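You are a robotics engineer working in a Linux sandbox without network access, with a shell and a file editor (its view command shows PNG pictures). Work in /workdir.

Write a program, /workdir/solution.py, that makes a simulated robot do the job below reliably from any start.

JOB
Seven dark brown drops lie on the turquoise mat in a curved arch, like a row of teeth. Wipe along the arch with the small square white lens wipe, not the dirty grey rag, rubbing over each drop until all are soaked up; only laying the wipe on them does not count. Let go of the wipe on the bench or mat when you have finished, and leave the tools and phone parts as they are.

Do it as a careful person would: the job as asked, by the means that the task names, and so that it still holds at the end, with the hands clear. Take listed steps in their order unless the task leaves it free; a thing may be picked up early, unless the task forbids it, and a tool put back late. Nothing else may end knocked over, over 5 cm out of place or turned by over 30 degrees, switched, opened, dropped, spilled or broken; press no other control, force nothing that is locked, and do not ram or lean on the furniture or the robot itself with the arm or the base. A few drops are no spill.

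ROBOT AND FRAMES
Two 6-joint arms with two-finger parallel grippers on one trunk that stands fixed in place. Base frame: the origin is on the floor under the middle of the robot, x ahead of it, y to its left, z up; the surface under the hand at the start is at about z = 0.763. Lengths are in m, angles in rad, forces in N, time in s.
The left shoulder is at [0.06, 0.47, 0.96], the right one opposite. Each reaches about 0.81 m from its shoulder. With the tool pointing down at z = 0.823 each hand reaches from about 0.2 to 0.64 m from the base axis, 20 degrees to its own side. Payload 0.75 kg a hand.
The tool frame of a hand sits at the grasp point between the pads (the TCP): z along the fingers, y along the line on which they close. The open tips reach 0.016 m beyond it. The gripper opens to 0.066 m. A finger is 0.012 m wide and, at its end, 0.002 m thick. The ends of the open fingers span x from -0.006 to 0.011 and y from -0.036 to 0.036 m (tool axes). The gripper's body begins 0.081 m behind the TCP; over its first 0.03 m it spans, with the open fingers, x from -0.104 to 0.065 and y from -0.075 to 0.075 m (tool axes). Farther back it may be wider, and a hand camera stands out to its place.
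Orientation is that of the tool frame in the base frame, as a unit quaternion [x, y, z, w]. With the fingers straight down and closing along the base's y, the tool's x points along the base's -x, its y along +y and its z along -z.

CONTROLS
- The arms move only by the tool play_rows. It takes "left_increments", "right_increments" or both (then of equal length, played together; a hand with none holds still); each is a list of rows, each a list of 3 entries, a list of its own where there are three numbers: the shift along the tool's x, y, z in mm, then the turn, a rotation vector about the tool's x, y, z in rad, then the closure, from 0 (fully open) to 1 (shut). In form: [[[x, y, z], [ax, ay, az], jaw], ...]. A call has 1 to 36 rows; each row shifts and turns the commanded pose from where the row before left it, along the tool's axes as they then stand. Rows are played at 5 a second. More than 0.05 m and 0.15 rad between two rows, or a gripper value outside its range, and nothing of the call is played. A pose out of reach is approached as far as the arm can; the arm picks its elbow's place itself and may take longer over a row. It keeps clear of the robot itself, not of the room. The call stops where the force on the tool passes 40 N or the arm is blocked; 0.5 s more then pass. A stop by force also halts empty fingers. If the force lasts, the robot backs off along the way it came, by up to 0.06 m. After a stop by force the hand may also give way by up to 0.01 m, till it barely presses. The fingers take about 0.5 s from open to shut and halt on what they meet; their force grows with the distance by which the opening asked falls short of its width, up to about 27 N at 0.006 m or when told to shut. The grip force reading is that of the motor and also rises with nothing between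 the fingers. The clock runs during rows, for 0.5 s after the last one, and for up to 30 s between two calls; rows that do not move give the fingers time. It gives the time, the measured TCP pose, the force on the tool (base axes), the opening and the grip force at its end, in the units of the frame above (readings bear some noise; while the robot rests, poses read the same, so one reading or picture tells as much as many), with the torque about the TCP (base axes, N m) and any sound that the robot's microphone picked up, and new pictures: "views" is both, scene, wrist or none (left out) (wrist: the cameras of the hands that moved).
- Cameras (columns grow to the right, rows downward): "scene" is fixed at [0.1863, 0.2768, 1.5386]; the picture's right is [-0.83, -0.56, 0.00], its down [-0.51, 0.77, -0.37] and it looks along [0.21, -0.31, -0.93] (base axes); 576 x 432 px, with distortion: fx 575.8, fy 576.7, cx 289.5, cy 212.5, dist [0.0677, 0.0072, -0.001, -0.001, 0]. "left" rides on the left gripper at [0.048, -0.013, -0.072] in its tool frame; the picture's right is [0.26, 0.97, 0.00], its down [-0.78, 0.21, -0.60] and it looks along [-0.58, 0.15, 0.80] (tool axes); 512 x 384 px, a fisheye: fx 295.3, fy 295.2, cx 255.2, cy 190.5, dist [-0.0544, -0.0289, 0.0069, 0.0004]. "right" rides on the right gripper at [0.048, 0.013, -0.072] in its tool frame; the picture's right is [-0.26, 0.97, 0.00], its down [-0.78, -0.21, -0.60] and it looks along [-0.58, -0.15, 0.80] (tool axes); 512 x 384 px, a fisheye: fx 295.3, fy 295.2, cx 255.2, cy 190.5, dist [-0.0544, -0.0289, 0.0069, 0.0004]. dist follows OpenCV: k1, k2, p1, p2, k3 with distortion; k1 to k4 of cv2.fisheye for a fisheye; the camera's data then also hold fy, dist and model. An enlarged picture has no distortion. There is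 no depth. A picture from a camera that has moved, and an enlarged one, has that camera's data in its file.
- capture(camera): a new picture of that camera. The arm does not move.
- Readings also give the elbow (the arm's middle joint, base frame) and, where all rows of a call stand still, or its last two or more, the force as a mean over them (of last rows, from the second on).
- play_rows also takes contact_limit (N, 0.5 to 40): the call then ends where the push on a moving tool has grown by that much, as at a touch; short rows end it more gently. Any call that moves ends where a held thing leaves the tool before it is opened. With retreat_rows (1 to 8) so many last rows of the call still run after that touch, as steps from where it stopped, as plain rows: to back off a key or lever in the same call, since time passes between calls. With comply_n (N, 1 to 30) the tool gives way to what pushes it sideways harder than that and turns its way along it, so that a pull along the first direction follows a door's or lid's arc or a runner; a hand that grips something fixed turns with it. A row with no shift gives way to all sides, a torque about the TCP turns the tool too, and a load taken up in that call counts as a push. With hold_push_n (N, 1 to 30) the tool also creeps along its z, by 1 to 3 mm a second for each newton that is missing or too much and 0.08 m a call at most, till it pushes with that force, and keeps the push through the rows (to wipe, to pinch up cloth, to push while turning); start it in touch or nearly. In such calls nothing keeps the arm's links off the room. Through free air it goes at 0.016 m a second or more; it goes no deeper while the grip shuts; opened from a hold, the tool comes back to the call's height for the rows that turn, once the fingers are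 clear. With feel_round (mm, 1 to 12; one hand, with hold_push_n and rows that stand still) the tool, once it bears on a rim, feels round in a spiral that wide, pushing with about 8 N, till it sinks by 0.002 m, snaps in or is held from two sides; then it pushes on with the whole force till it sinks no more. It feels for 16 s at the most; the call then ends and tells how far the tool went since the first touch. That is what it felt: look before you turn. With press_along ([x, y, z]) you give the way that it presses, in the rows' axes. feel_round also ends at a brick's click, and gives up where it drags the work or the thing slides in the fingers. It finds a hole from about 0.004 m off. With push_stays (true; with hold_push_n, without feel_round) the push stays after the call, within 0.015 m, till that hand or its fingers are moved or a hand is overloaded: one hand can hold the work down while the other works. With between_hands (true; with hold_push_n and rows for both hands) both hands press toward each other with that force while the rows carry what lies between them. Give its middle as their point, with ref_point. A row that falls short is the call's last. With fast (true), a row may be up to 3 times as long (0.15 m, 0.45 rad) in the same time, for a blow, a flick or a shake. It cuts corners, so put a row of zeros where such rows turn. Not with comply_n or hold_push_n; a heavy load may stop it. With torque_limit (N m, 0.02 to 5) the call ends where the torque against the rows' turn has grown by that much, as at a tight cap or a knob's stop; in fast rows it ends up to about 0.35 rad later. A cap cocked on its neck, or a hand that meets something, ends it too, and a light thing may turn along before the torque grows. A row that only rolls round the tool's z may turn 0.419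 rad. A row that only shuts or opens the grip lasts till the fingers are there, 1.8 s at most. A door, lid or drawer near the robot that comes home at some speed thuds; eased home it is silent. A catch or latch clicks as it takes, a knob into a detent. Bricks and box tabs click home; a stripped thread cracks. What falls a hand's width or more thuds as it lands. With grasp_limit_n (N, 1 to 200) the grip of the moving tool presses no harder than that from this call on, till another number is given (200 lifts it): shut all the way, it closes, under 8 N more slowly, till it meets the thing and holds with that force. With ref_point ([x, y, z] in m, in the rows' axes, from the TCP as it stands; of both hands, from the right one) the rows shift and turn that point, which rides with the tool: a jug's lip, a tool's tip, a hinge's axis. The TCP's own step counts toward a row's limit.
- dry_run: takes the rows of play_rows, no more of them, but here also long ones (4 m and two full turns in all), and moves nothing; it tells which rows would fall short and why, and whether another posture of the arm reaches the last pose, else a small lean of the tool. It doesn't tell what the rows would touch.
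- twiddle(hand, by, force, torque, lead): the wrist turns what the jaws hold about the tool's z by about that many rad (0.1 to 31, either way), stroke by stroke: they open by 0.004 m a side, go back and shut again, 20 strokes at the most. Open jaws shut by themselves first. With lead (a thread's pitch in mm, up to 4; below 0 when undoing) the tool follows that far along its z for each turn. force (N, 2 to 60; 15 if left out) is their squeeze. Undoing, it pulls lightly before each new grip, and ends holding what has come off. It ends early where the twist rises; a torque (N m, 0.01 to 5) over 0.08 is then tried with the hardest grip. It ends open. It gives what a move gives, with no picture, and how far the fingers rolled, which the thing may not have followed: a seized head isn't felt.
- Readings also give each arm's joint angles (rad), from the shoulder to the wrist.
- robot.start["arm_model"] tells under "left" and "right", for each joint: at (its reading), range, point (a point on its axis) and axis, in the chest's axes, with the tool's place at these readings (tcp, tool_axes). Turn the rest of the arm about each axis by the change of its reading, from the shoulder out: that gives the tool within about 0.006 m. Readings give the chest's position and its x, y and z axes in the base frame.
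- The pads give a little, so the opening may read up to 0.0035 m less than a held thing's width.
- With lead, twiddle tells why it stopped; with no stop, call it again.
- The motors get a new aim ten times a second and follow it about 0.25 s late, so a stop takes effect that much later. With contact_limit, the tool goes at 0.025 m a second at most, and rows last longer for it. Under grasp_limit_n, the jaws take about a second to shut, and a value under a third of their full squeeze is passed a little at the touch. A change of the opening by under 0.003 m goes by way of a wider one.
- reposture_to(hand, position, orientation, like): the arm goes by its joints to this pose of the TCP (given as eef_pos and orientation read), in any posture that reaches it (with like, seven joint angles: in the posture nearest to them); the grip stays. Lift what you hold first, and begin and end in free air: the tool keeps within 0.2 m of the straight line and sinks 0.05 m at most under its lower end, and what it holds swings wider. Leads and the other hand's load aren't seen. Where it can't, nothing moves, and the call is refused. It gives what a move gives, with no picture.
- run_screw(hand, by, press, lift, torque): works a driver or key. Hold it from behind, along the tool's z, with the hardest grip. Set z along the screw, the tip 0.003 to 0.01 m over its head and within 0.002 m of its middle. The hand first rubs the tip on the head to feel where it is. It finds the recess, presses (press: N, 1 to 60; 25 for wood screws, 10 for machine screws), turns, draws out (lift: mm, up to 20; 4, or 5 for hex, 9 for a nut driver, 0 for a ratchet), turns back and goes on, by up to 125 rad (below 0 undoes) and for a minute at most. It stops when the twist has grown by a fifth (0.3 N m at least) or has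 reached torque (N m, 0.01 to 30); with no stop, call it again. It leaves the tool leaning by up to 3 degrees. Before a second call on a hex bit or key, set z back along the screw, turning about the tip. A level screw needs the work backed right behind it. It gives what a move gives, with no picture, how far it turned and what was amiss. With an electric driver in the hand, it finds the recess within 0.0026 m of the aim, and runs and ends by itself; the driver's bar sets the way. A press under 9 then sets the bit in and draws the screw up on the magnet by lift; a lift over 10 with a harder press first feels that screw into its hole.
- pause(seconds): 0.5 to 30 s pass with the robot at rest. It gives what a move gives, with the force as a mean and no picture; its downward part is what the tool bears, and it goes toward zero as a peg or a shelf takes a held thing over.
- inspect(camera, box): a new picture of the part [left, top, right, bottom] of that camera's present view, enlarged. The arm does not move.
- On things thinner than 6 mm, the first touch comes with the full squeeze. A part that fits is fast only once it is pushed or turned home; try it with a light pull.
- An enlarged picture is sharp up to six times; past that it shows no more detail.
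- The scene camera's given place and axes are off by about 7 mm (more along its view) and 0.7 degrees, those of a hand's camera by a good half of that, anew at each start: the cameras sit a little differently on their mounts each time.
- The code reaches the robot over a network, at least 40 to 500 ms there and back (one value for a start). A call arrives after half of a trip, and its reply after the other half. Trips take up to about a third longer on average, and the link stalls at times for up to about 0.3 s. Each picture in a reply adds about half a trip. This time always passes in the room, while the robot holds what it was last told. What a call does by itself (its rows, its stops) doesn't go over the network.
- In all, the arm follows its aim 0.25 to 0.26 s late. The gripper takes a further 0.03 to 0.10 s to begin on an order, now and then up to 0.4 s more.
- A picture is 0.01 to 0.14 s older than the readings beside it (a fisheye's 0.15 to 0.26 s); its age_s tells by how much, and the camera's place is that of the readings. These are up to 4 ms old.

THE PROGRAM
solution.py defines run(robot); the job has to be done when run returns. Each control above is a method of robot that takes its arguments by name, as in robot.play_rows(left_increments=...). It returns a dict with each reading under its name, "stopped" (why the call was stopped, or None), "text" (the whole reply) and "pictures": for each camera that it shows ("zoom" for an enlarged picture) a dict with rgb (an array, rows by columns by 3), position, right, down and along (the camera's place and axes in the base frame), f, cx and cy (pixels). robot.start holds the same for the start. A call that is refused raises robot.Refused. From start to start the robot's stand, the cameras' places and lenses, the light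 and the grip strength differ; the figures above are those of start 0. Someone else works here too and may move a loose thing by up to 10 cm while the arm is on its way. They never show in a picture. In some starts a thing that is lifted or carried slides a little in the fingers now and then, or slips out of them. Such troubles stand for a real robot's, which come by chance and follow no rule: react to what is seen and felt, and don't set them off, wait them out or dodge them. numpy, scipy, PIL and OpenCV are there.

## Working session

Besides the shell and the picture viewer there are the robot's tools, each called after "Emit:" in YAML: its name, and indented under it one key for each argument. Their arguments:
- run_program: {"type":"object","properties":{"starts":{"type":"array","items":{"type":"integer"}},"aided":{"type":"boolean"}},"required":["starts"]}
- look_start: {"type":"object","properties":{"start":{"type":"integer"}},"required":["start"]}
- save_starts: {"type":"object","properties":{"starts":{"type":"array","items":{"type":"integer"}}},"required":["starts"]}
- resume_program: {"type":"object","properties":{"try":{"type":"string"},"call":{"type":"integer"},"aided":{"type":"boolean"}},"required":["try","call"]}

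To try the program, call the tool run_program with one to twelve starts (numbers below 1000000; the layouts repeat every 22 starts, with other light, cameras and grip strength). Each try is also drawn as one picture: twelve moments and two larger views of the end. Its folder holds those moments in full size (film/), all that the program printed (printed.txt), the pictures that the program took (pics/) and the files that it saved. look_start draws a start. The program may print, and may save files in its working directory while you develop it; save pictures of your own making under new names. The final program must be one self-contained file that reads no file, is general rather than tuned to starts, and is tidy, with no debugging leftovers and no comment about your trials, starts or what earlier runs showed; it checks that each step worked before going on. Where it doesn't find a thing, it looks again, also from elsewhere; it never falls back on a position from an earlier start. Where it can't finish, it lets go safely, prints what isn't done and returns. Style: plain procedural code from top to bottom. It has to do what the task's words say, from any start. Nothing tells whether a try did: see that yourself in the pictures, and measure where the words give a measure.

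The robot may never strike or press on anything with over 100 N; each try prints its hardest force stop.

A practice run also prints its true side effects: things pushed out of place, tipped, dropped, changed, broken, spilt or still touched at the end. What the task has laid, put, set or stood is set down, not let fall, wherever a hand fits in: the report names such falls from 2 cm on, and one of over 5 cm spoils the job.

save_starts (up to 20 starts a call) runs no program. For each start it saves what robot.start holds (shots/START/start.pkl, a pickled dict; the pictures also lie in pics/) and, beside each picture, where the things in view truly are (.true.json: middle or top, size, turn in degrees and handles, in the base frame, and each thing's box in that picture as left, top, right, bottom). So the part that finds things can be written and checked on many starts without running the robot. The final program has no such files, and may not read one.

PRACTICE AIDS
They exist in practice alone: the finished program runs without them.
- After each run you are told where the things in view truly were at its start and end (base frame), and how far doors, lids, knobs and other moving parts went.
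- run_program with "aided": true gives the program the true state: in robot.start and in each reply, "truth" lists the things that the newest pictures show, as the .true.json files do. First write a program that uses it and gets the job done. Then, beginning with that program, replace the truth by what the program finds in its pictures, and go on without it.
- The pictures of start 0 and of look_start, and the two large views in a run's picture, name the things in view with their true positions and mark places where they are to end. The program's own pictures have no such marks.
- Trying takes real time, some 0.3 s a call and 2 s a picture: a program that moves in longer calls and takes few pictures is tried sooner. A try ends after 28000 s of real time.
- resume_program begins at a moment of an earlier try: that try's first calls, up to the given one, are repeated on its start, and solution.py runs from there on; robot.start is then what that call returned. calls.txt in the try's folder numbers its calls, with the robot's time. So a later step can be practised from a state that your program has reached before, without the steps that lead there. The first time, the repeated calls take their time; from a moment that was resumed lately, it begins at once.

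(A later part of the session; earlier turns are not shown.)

View /workdir/dev/ends051.png

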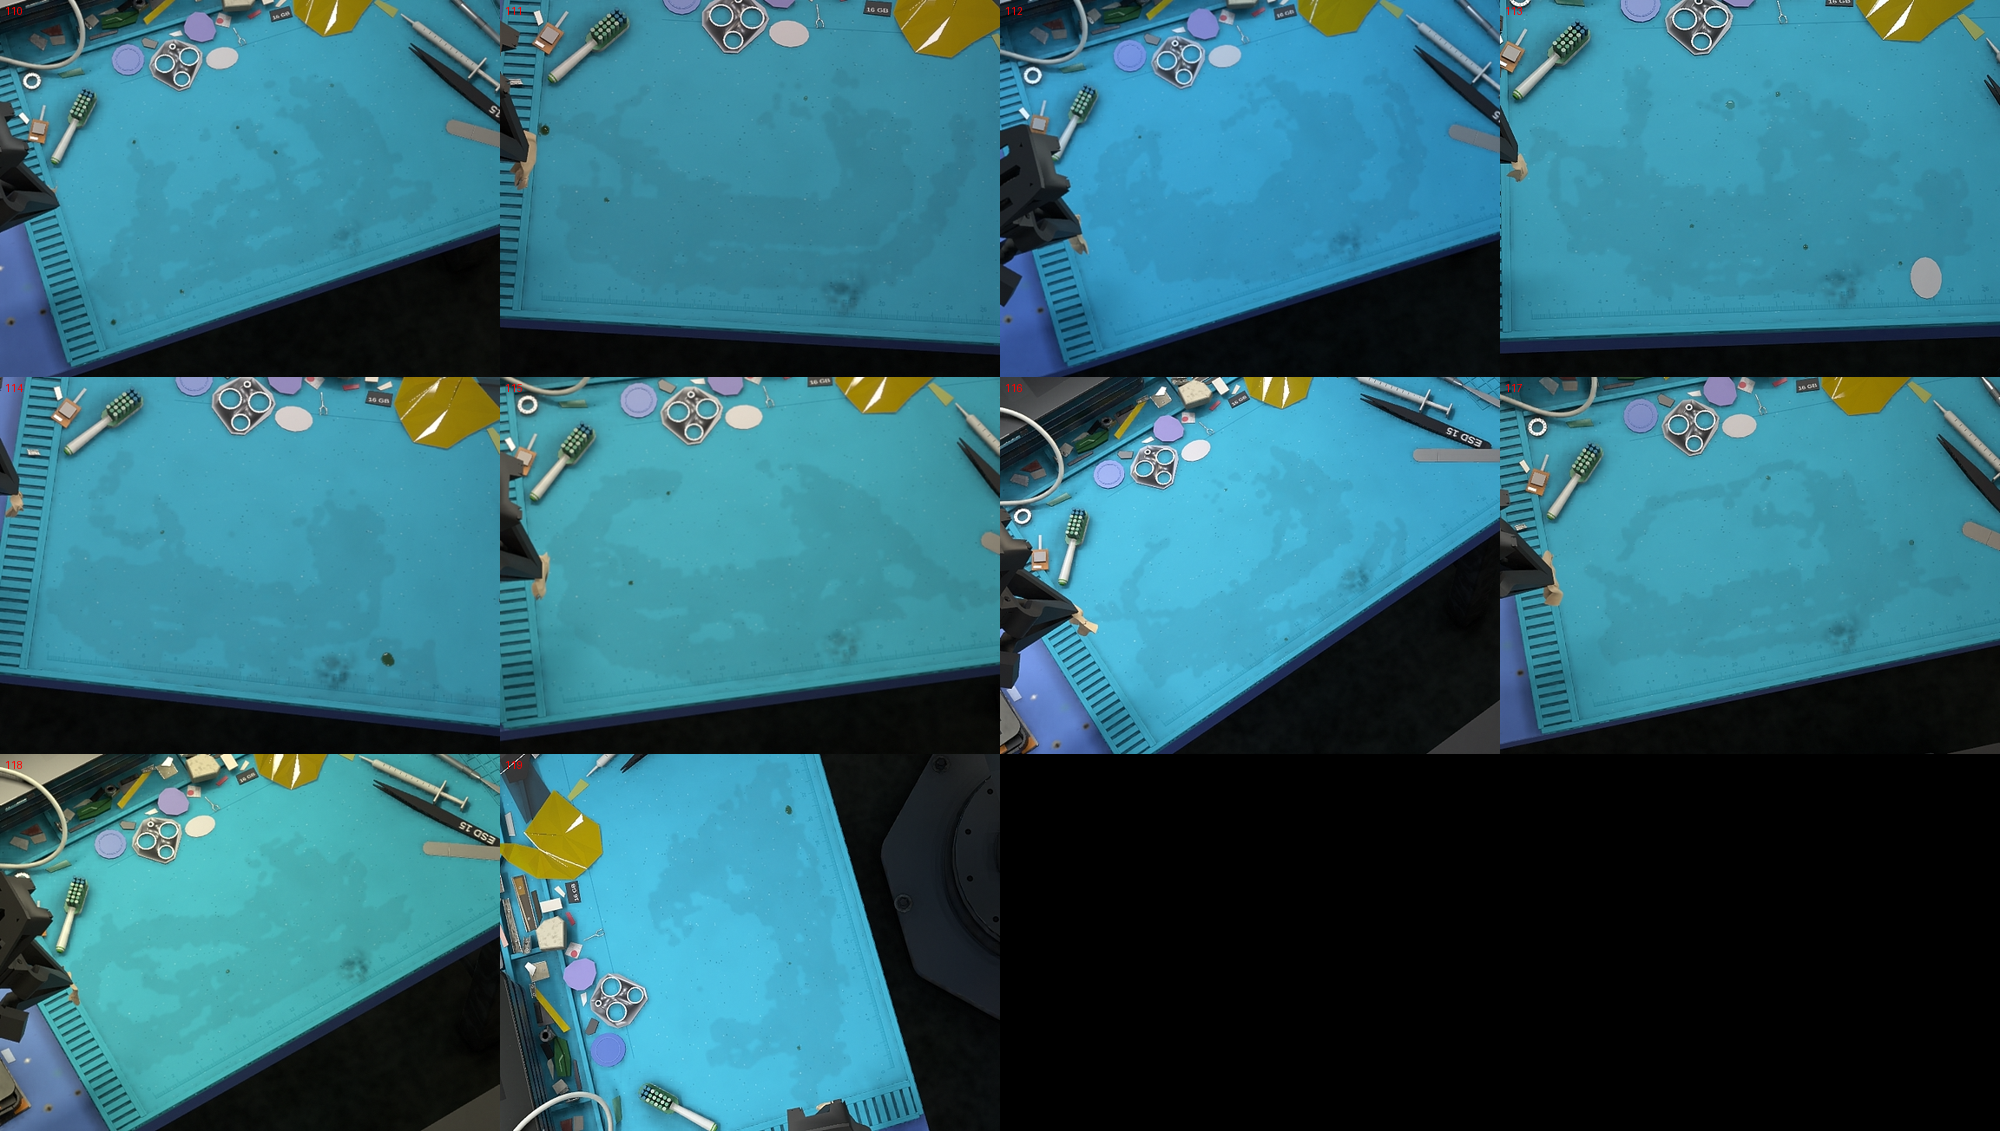

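View /workdir/dev/disc051.png

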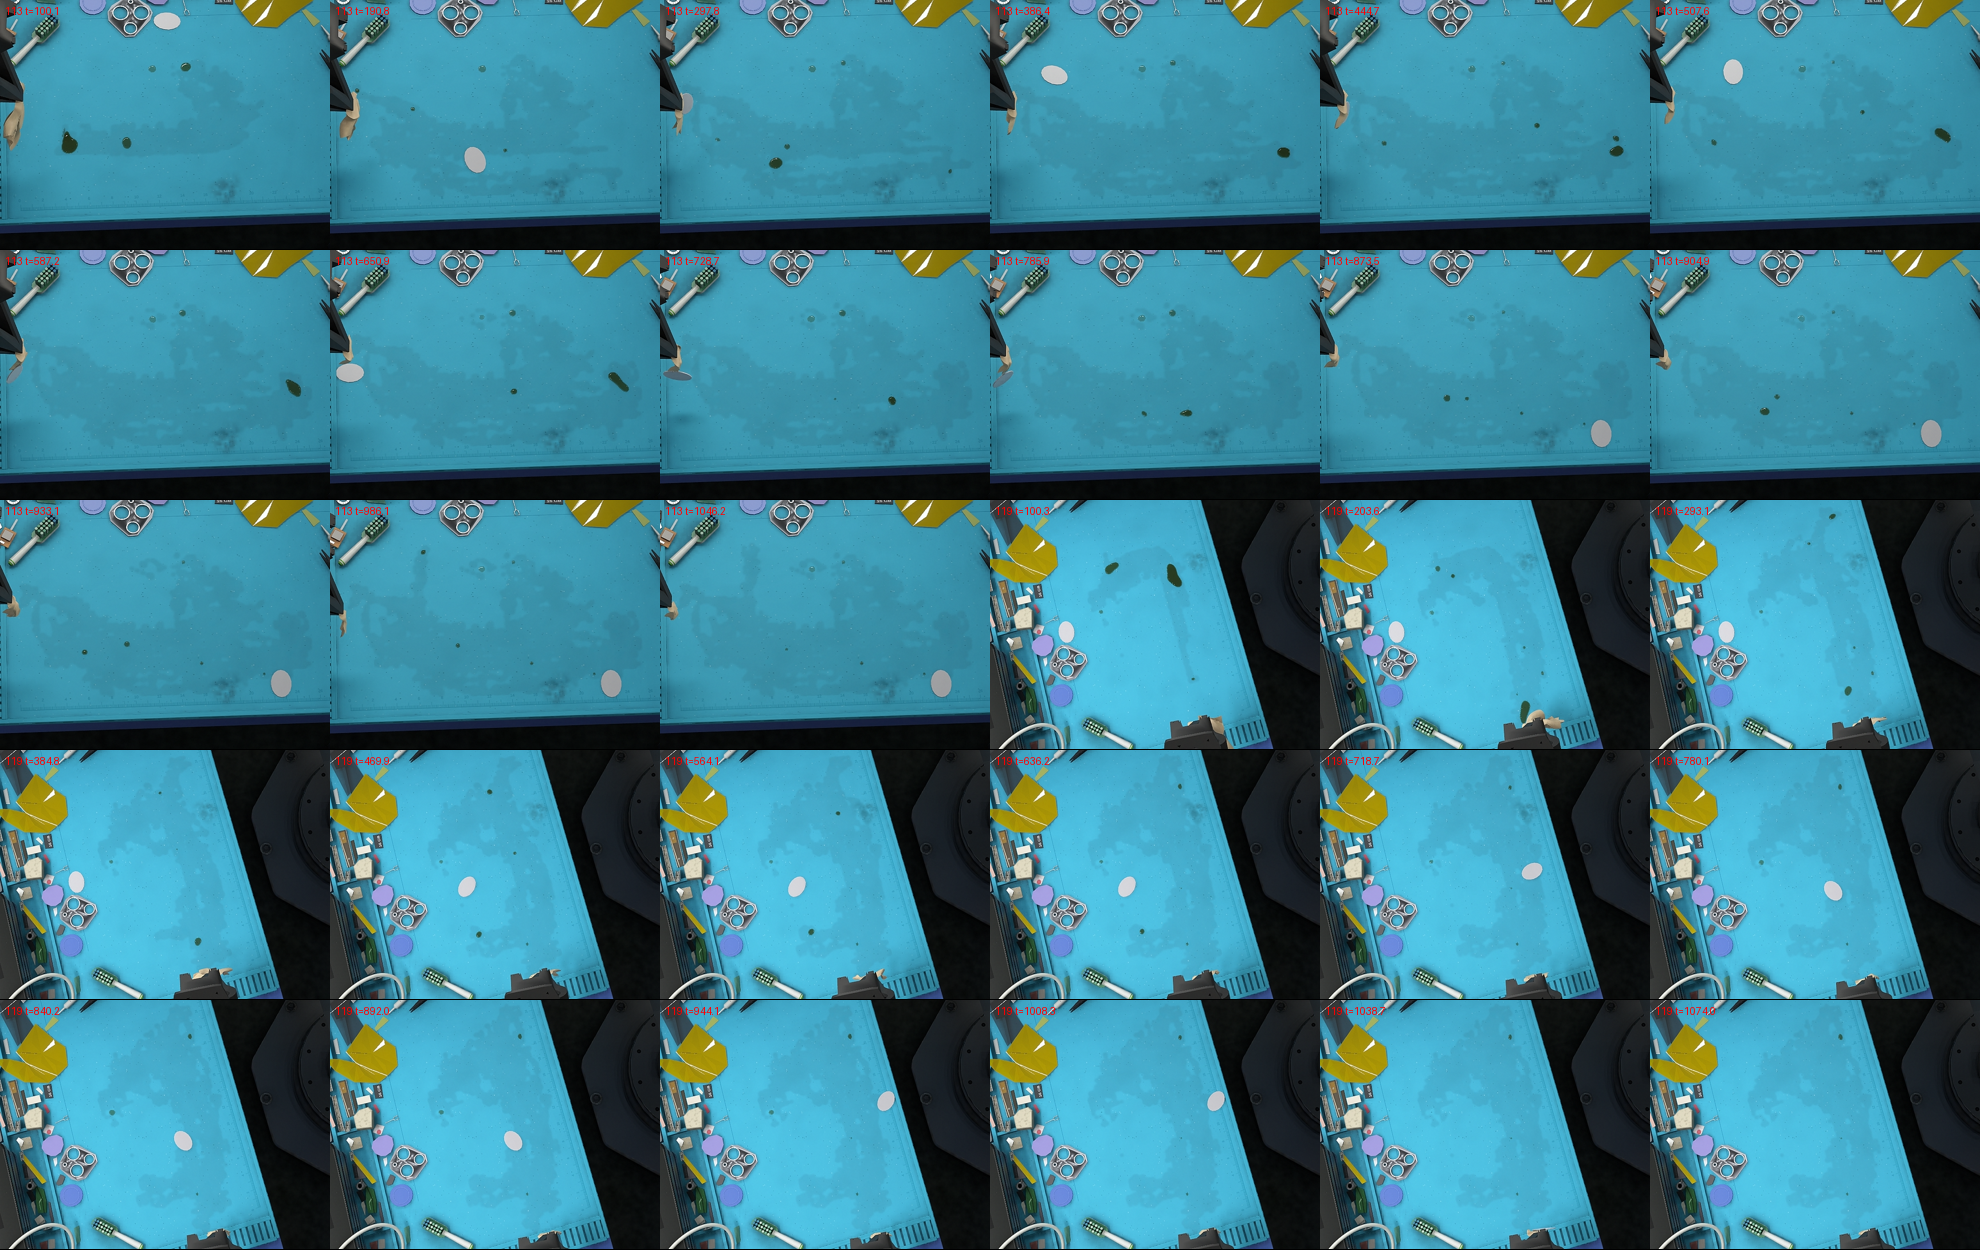

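```bash
cd /workdir; cmp solution.py runs/051_start110/solution.py && echo "solution.py is the tested version"
for s in 110 111 112 113 114 115 116 117 118 119; do echo "$s captures at: $(grep capture runs/051_start$s/calls.txt | awk '{printf "%s ",$2}') | first looks: $(grep inspect runs/051_start$s/calls.txt | head -3 | awk '{printf "%s ",$2}')| last look: $(grep inspect runs/051_start$s/calls.txt | tail -1 | awk '{print $2}')"; done
```

```text
solution.py is the tested version
110 captures at: 3.7 11.1 17.1 32.4 845.3  | first looks: 4.2 43.3 113.4 | last look: 831.9
111 captures at: 4.4 12.5 18.3 35.3 299.6  | first looks: 5.3 53.3 128.8 | last look: 285.4
112 captures at: 4.0 11.2 17.6 634.6  | first looks: 4.5 28.2 100.0 | last look: 621.5
113 captures at: 4.2 11.6 18.1 1060.0  | first looks: 4.7 28.7 100.1 | last look: 1046.2
114 captures at: 3.8 11.3 16.9 32.4 48.3 1073.2  | first looks: 4.5 58.9 131.5 | last look: 1060.1
115 captures at: 4.3 11.9 18.5 398.8  | first looks: 5.1 31.0 103.7 | last look: 385.7
116 captures at: 3.7 11.0 17.3 373.2 386.9  | first looks: 4.2 27.8 99.0 | last look: 360.8
117 captures at: 4.8 13.8 20.3 499.3 516.8  | first looks: 5.6 38.0 114.6 | last look: 483.2
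118 captures at: 4.0 10.9 15.9 30.4 932.9  | first looks: 4.5 40.9 112.1 | last look: 919.3
119 captures at: 4.2 11.8 18.3 1089.1  | first looks: 4.9 29.3 100.3 | last look: 1074.0
```

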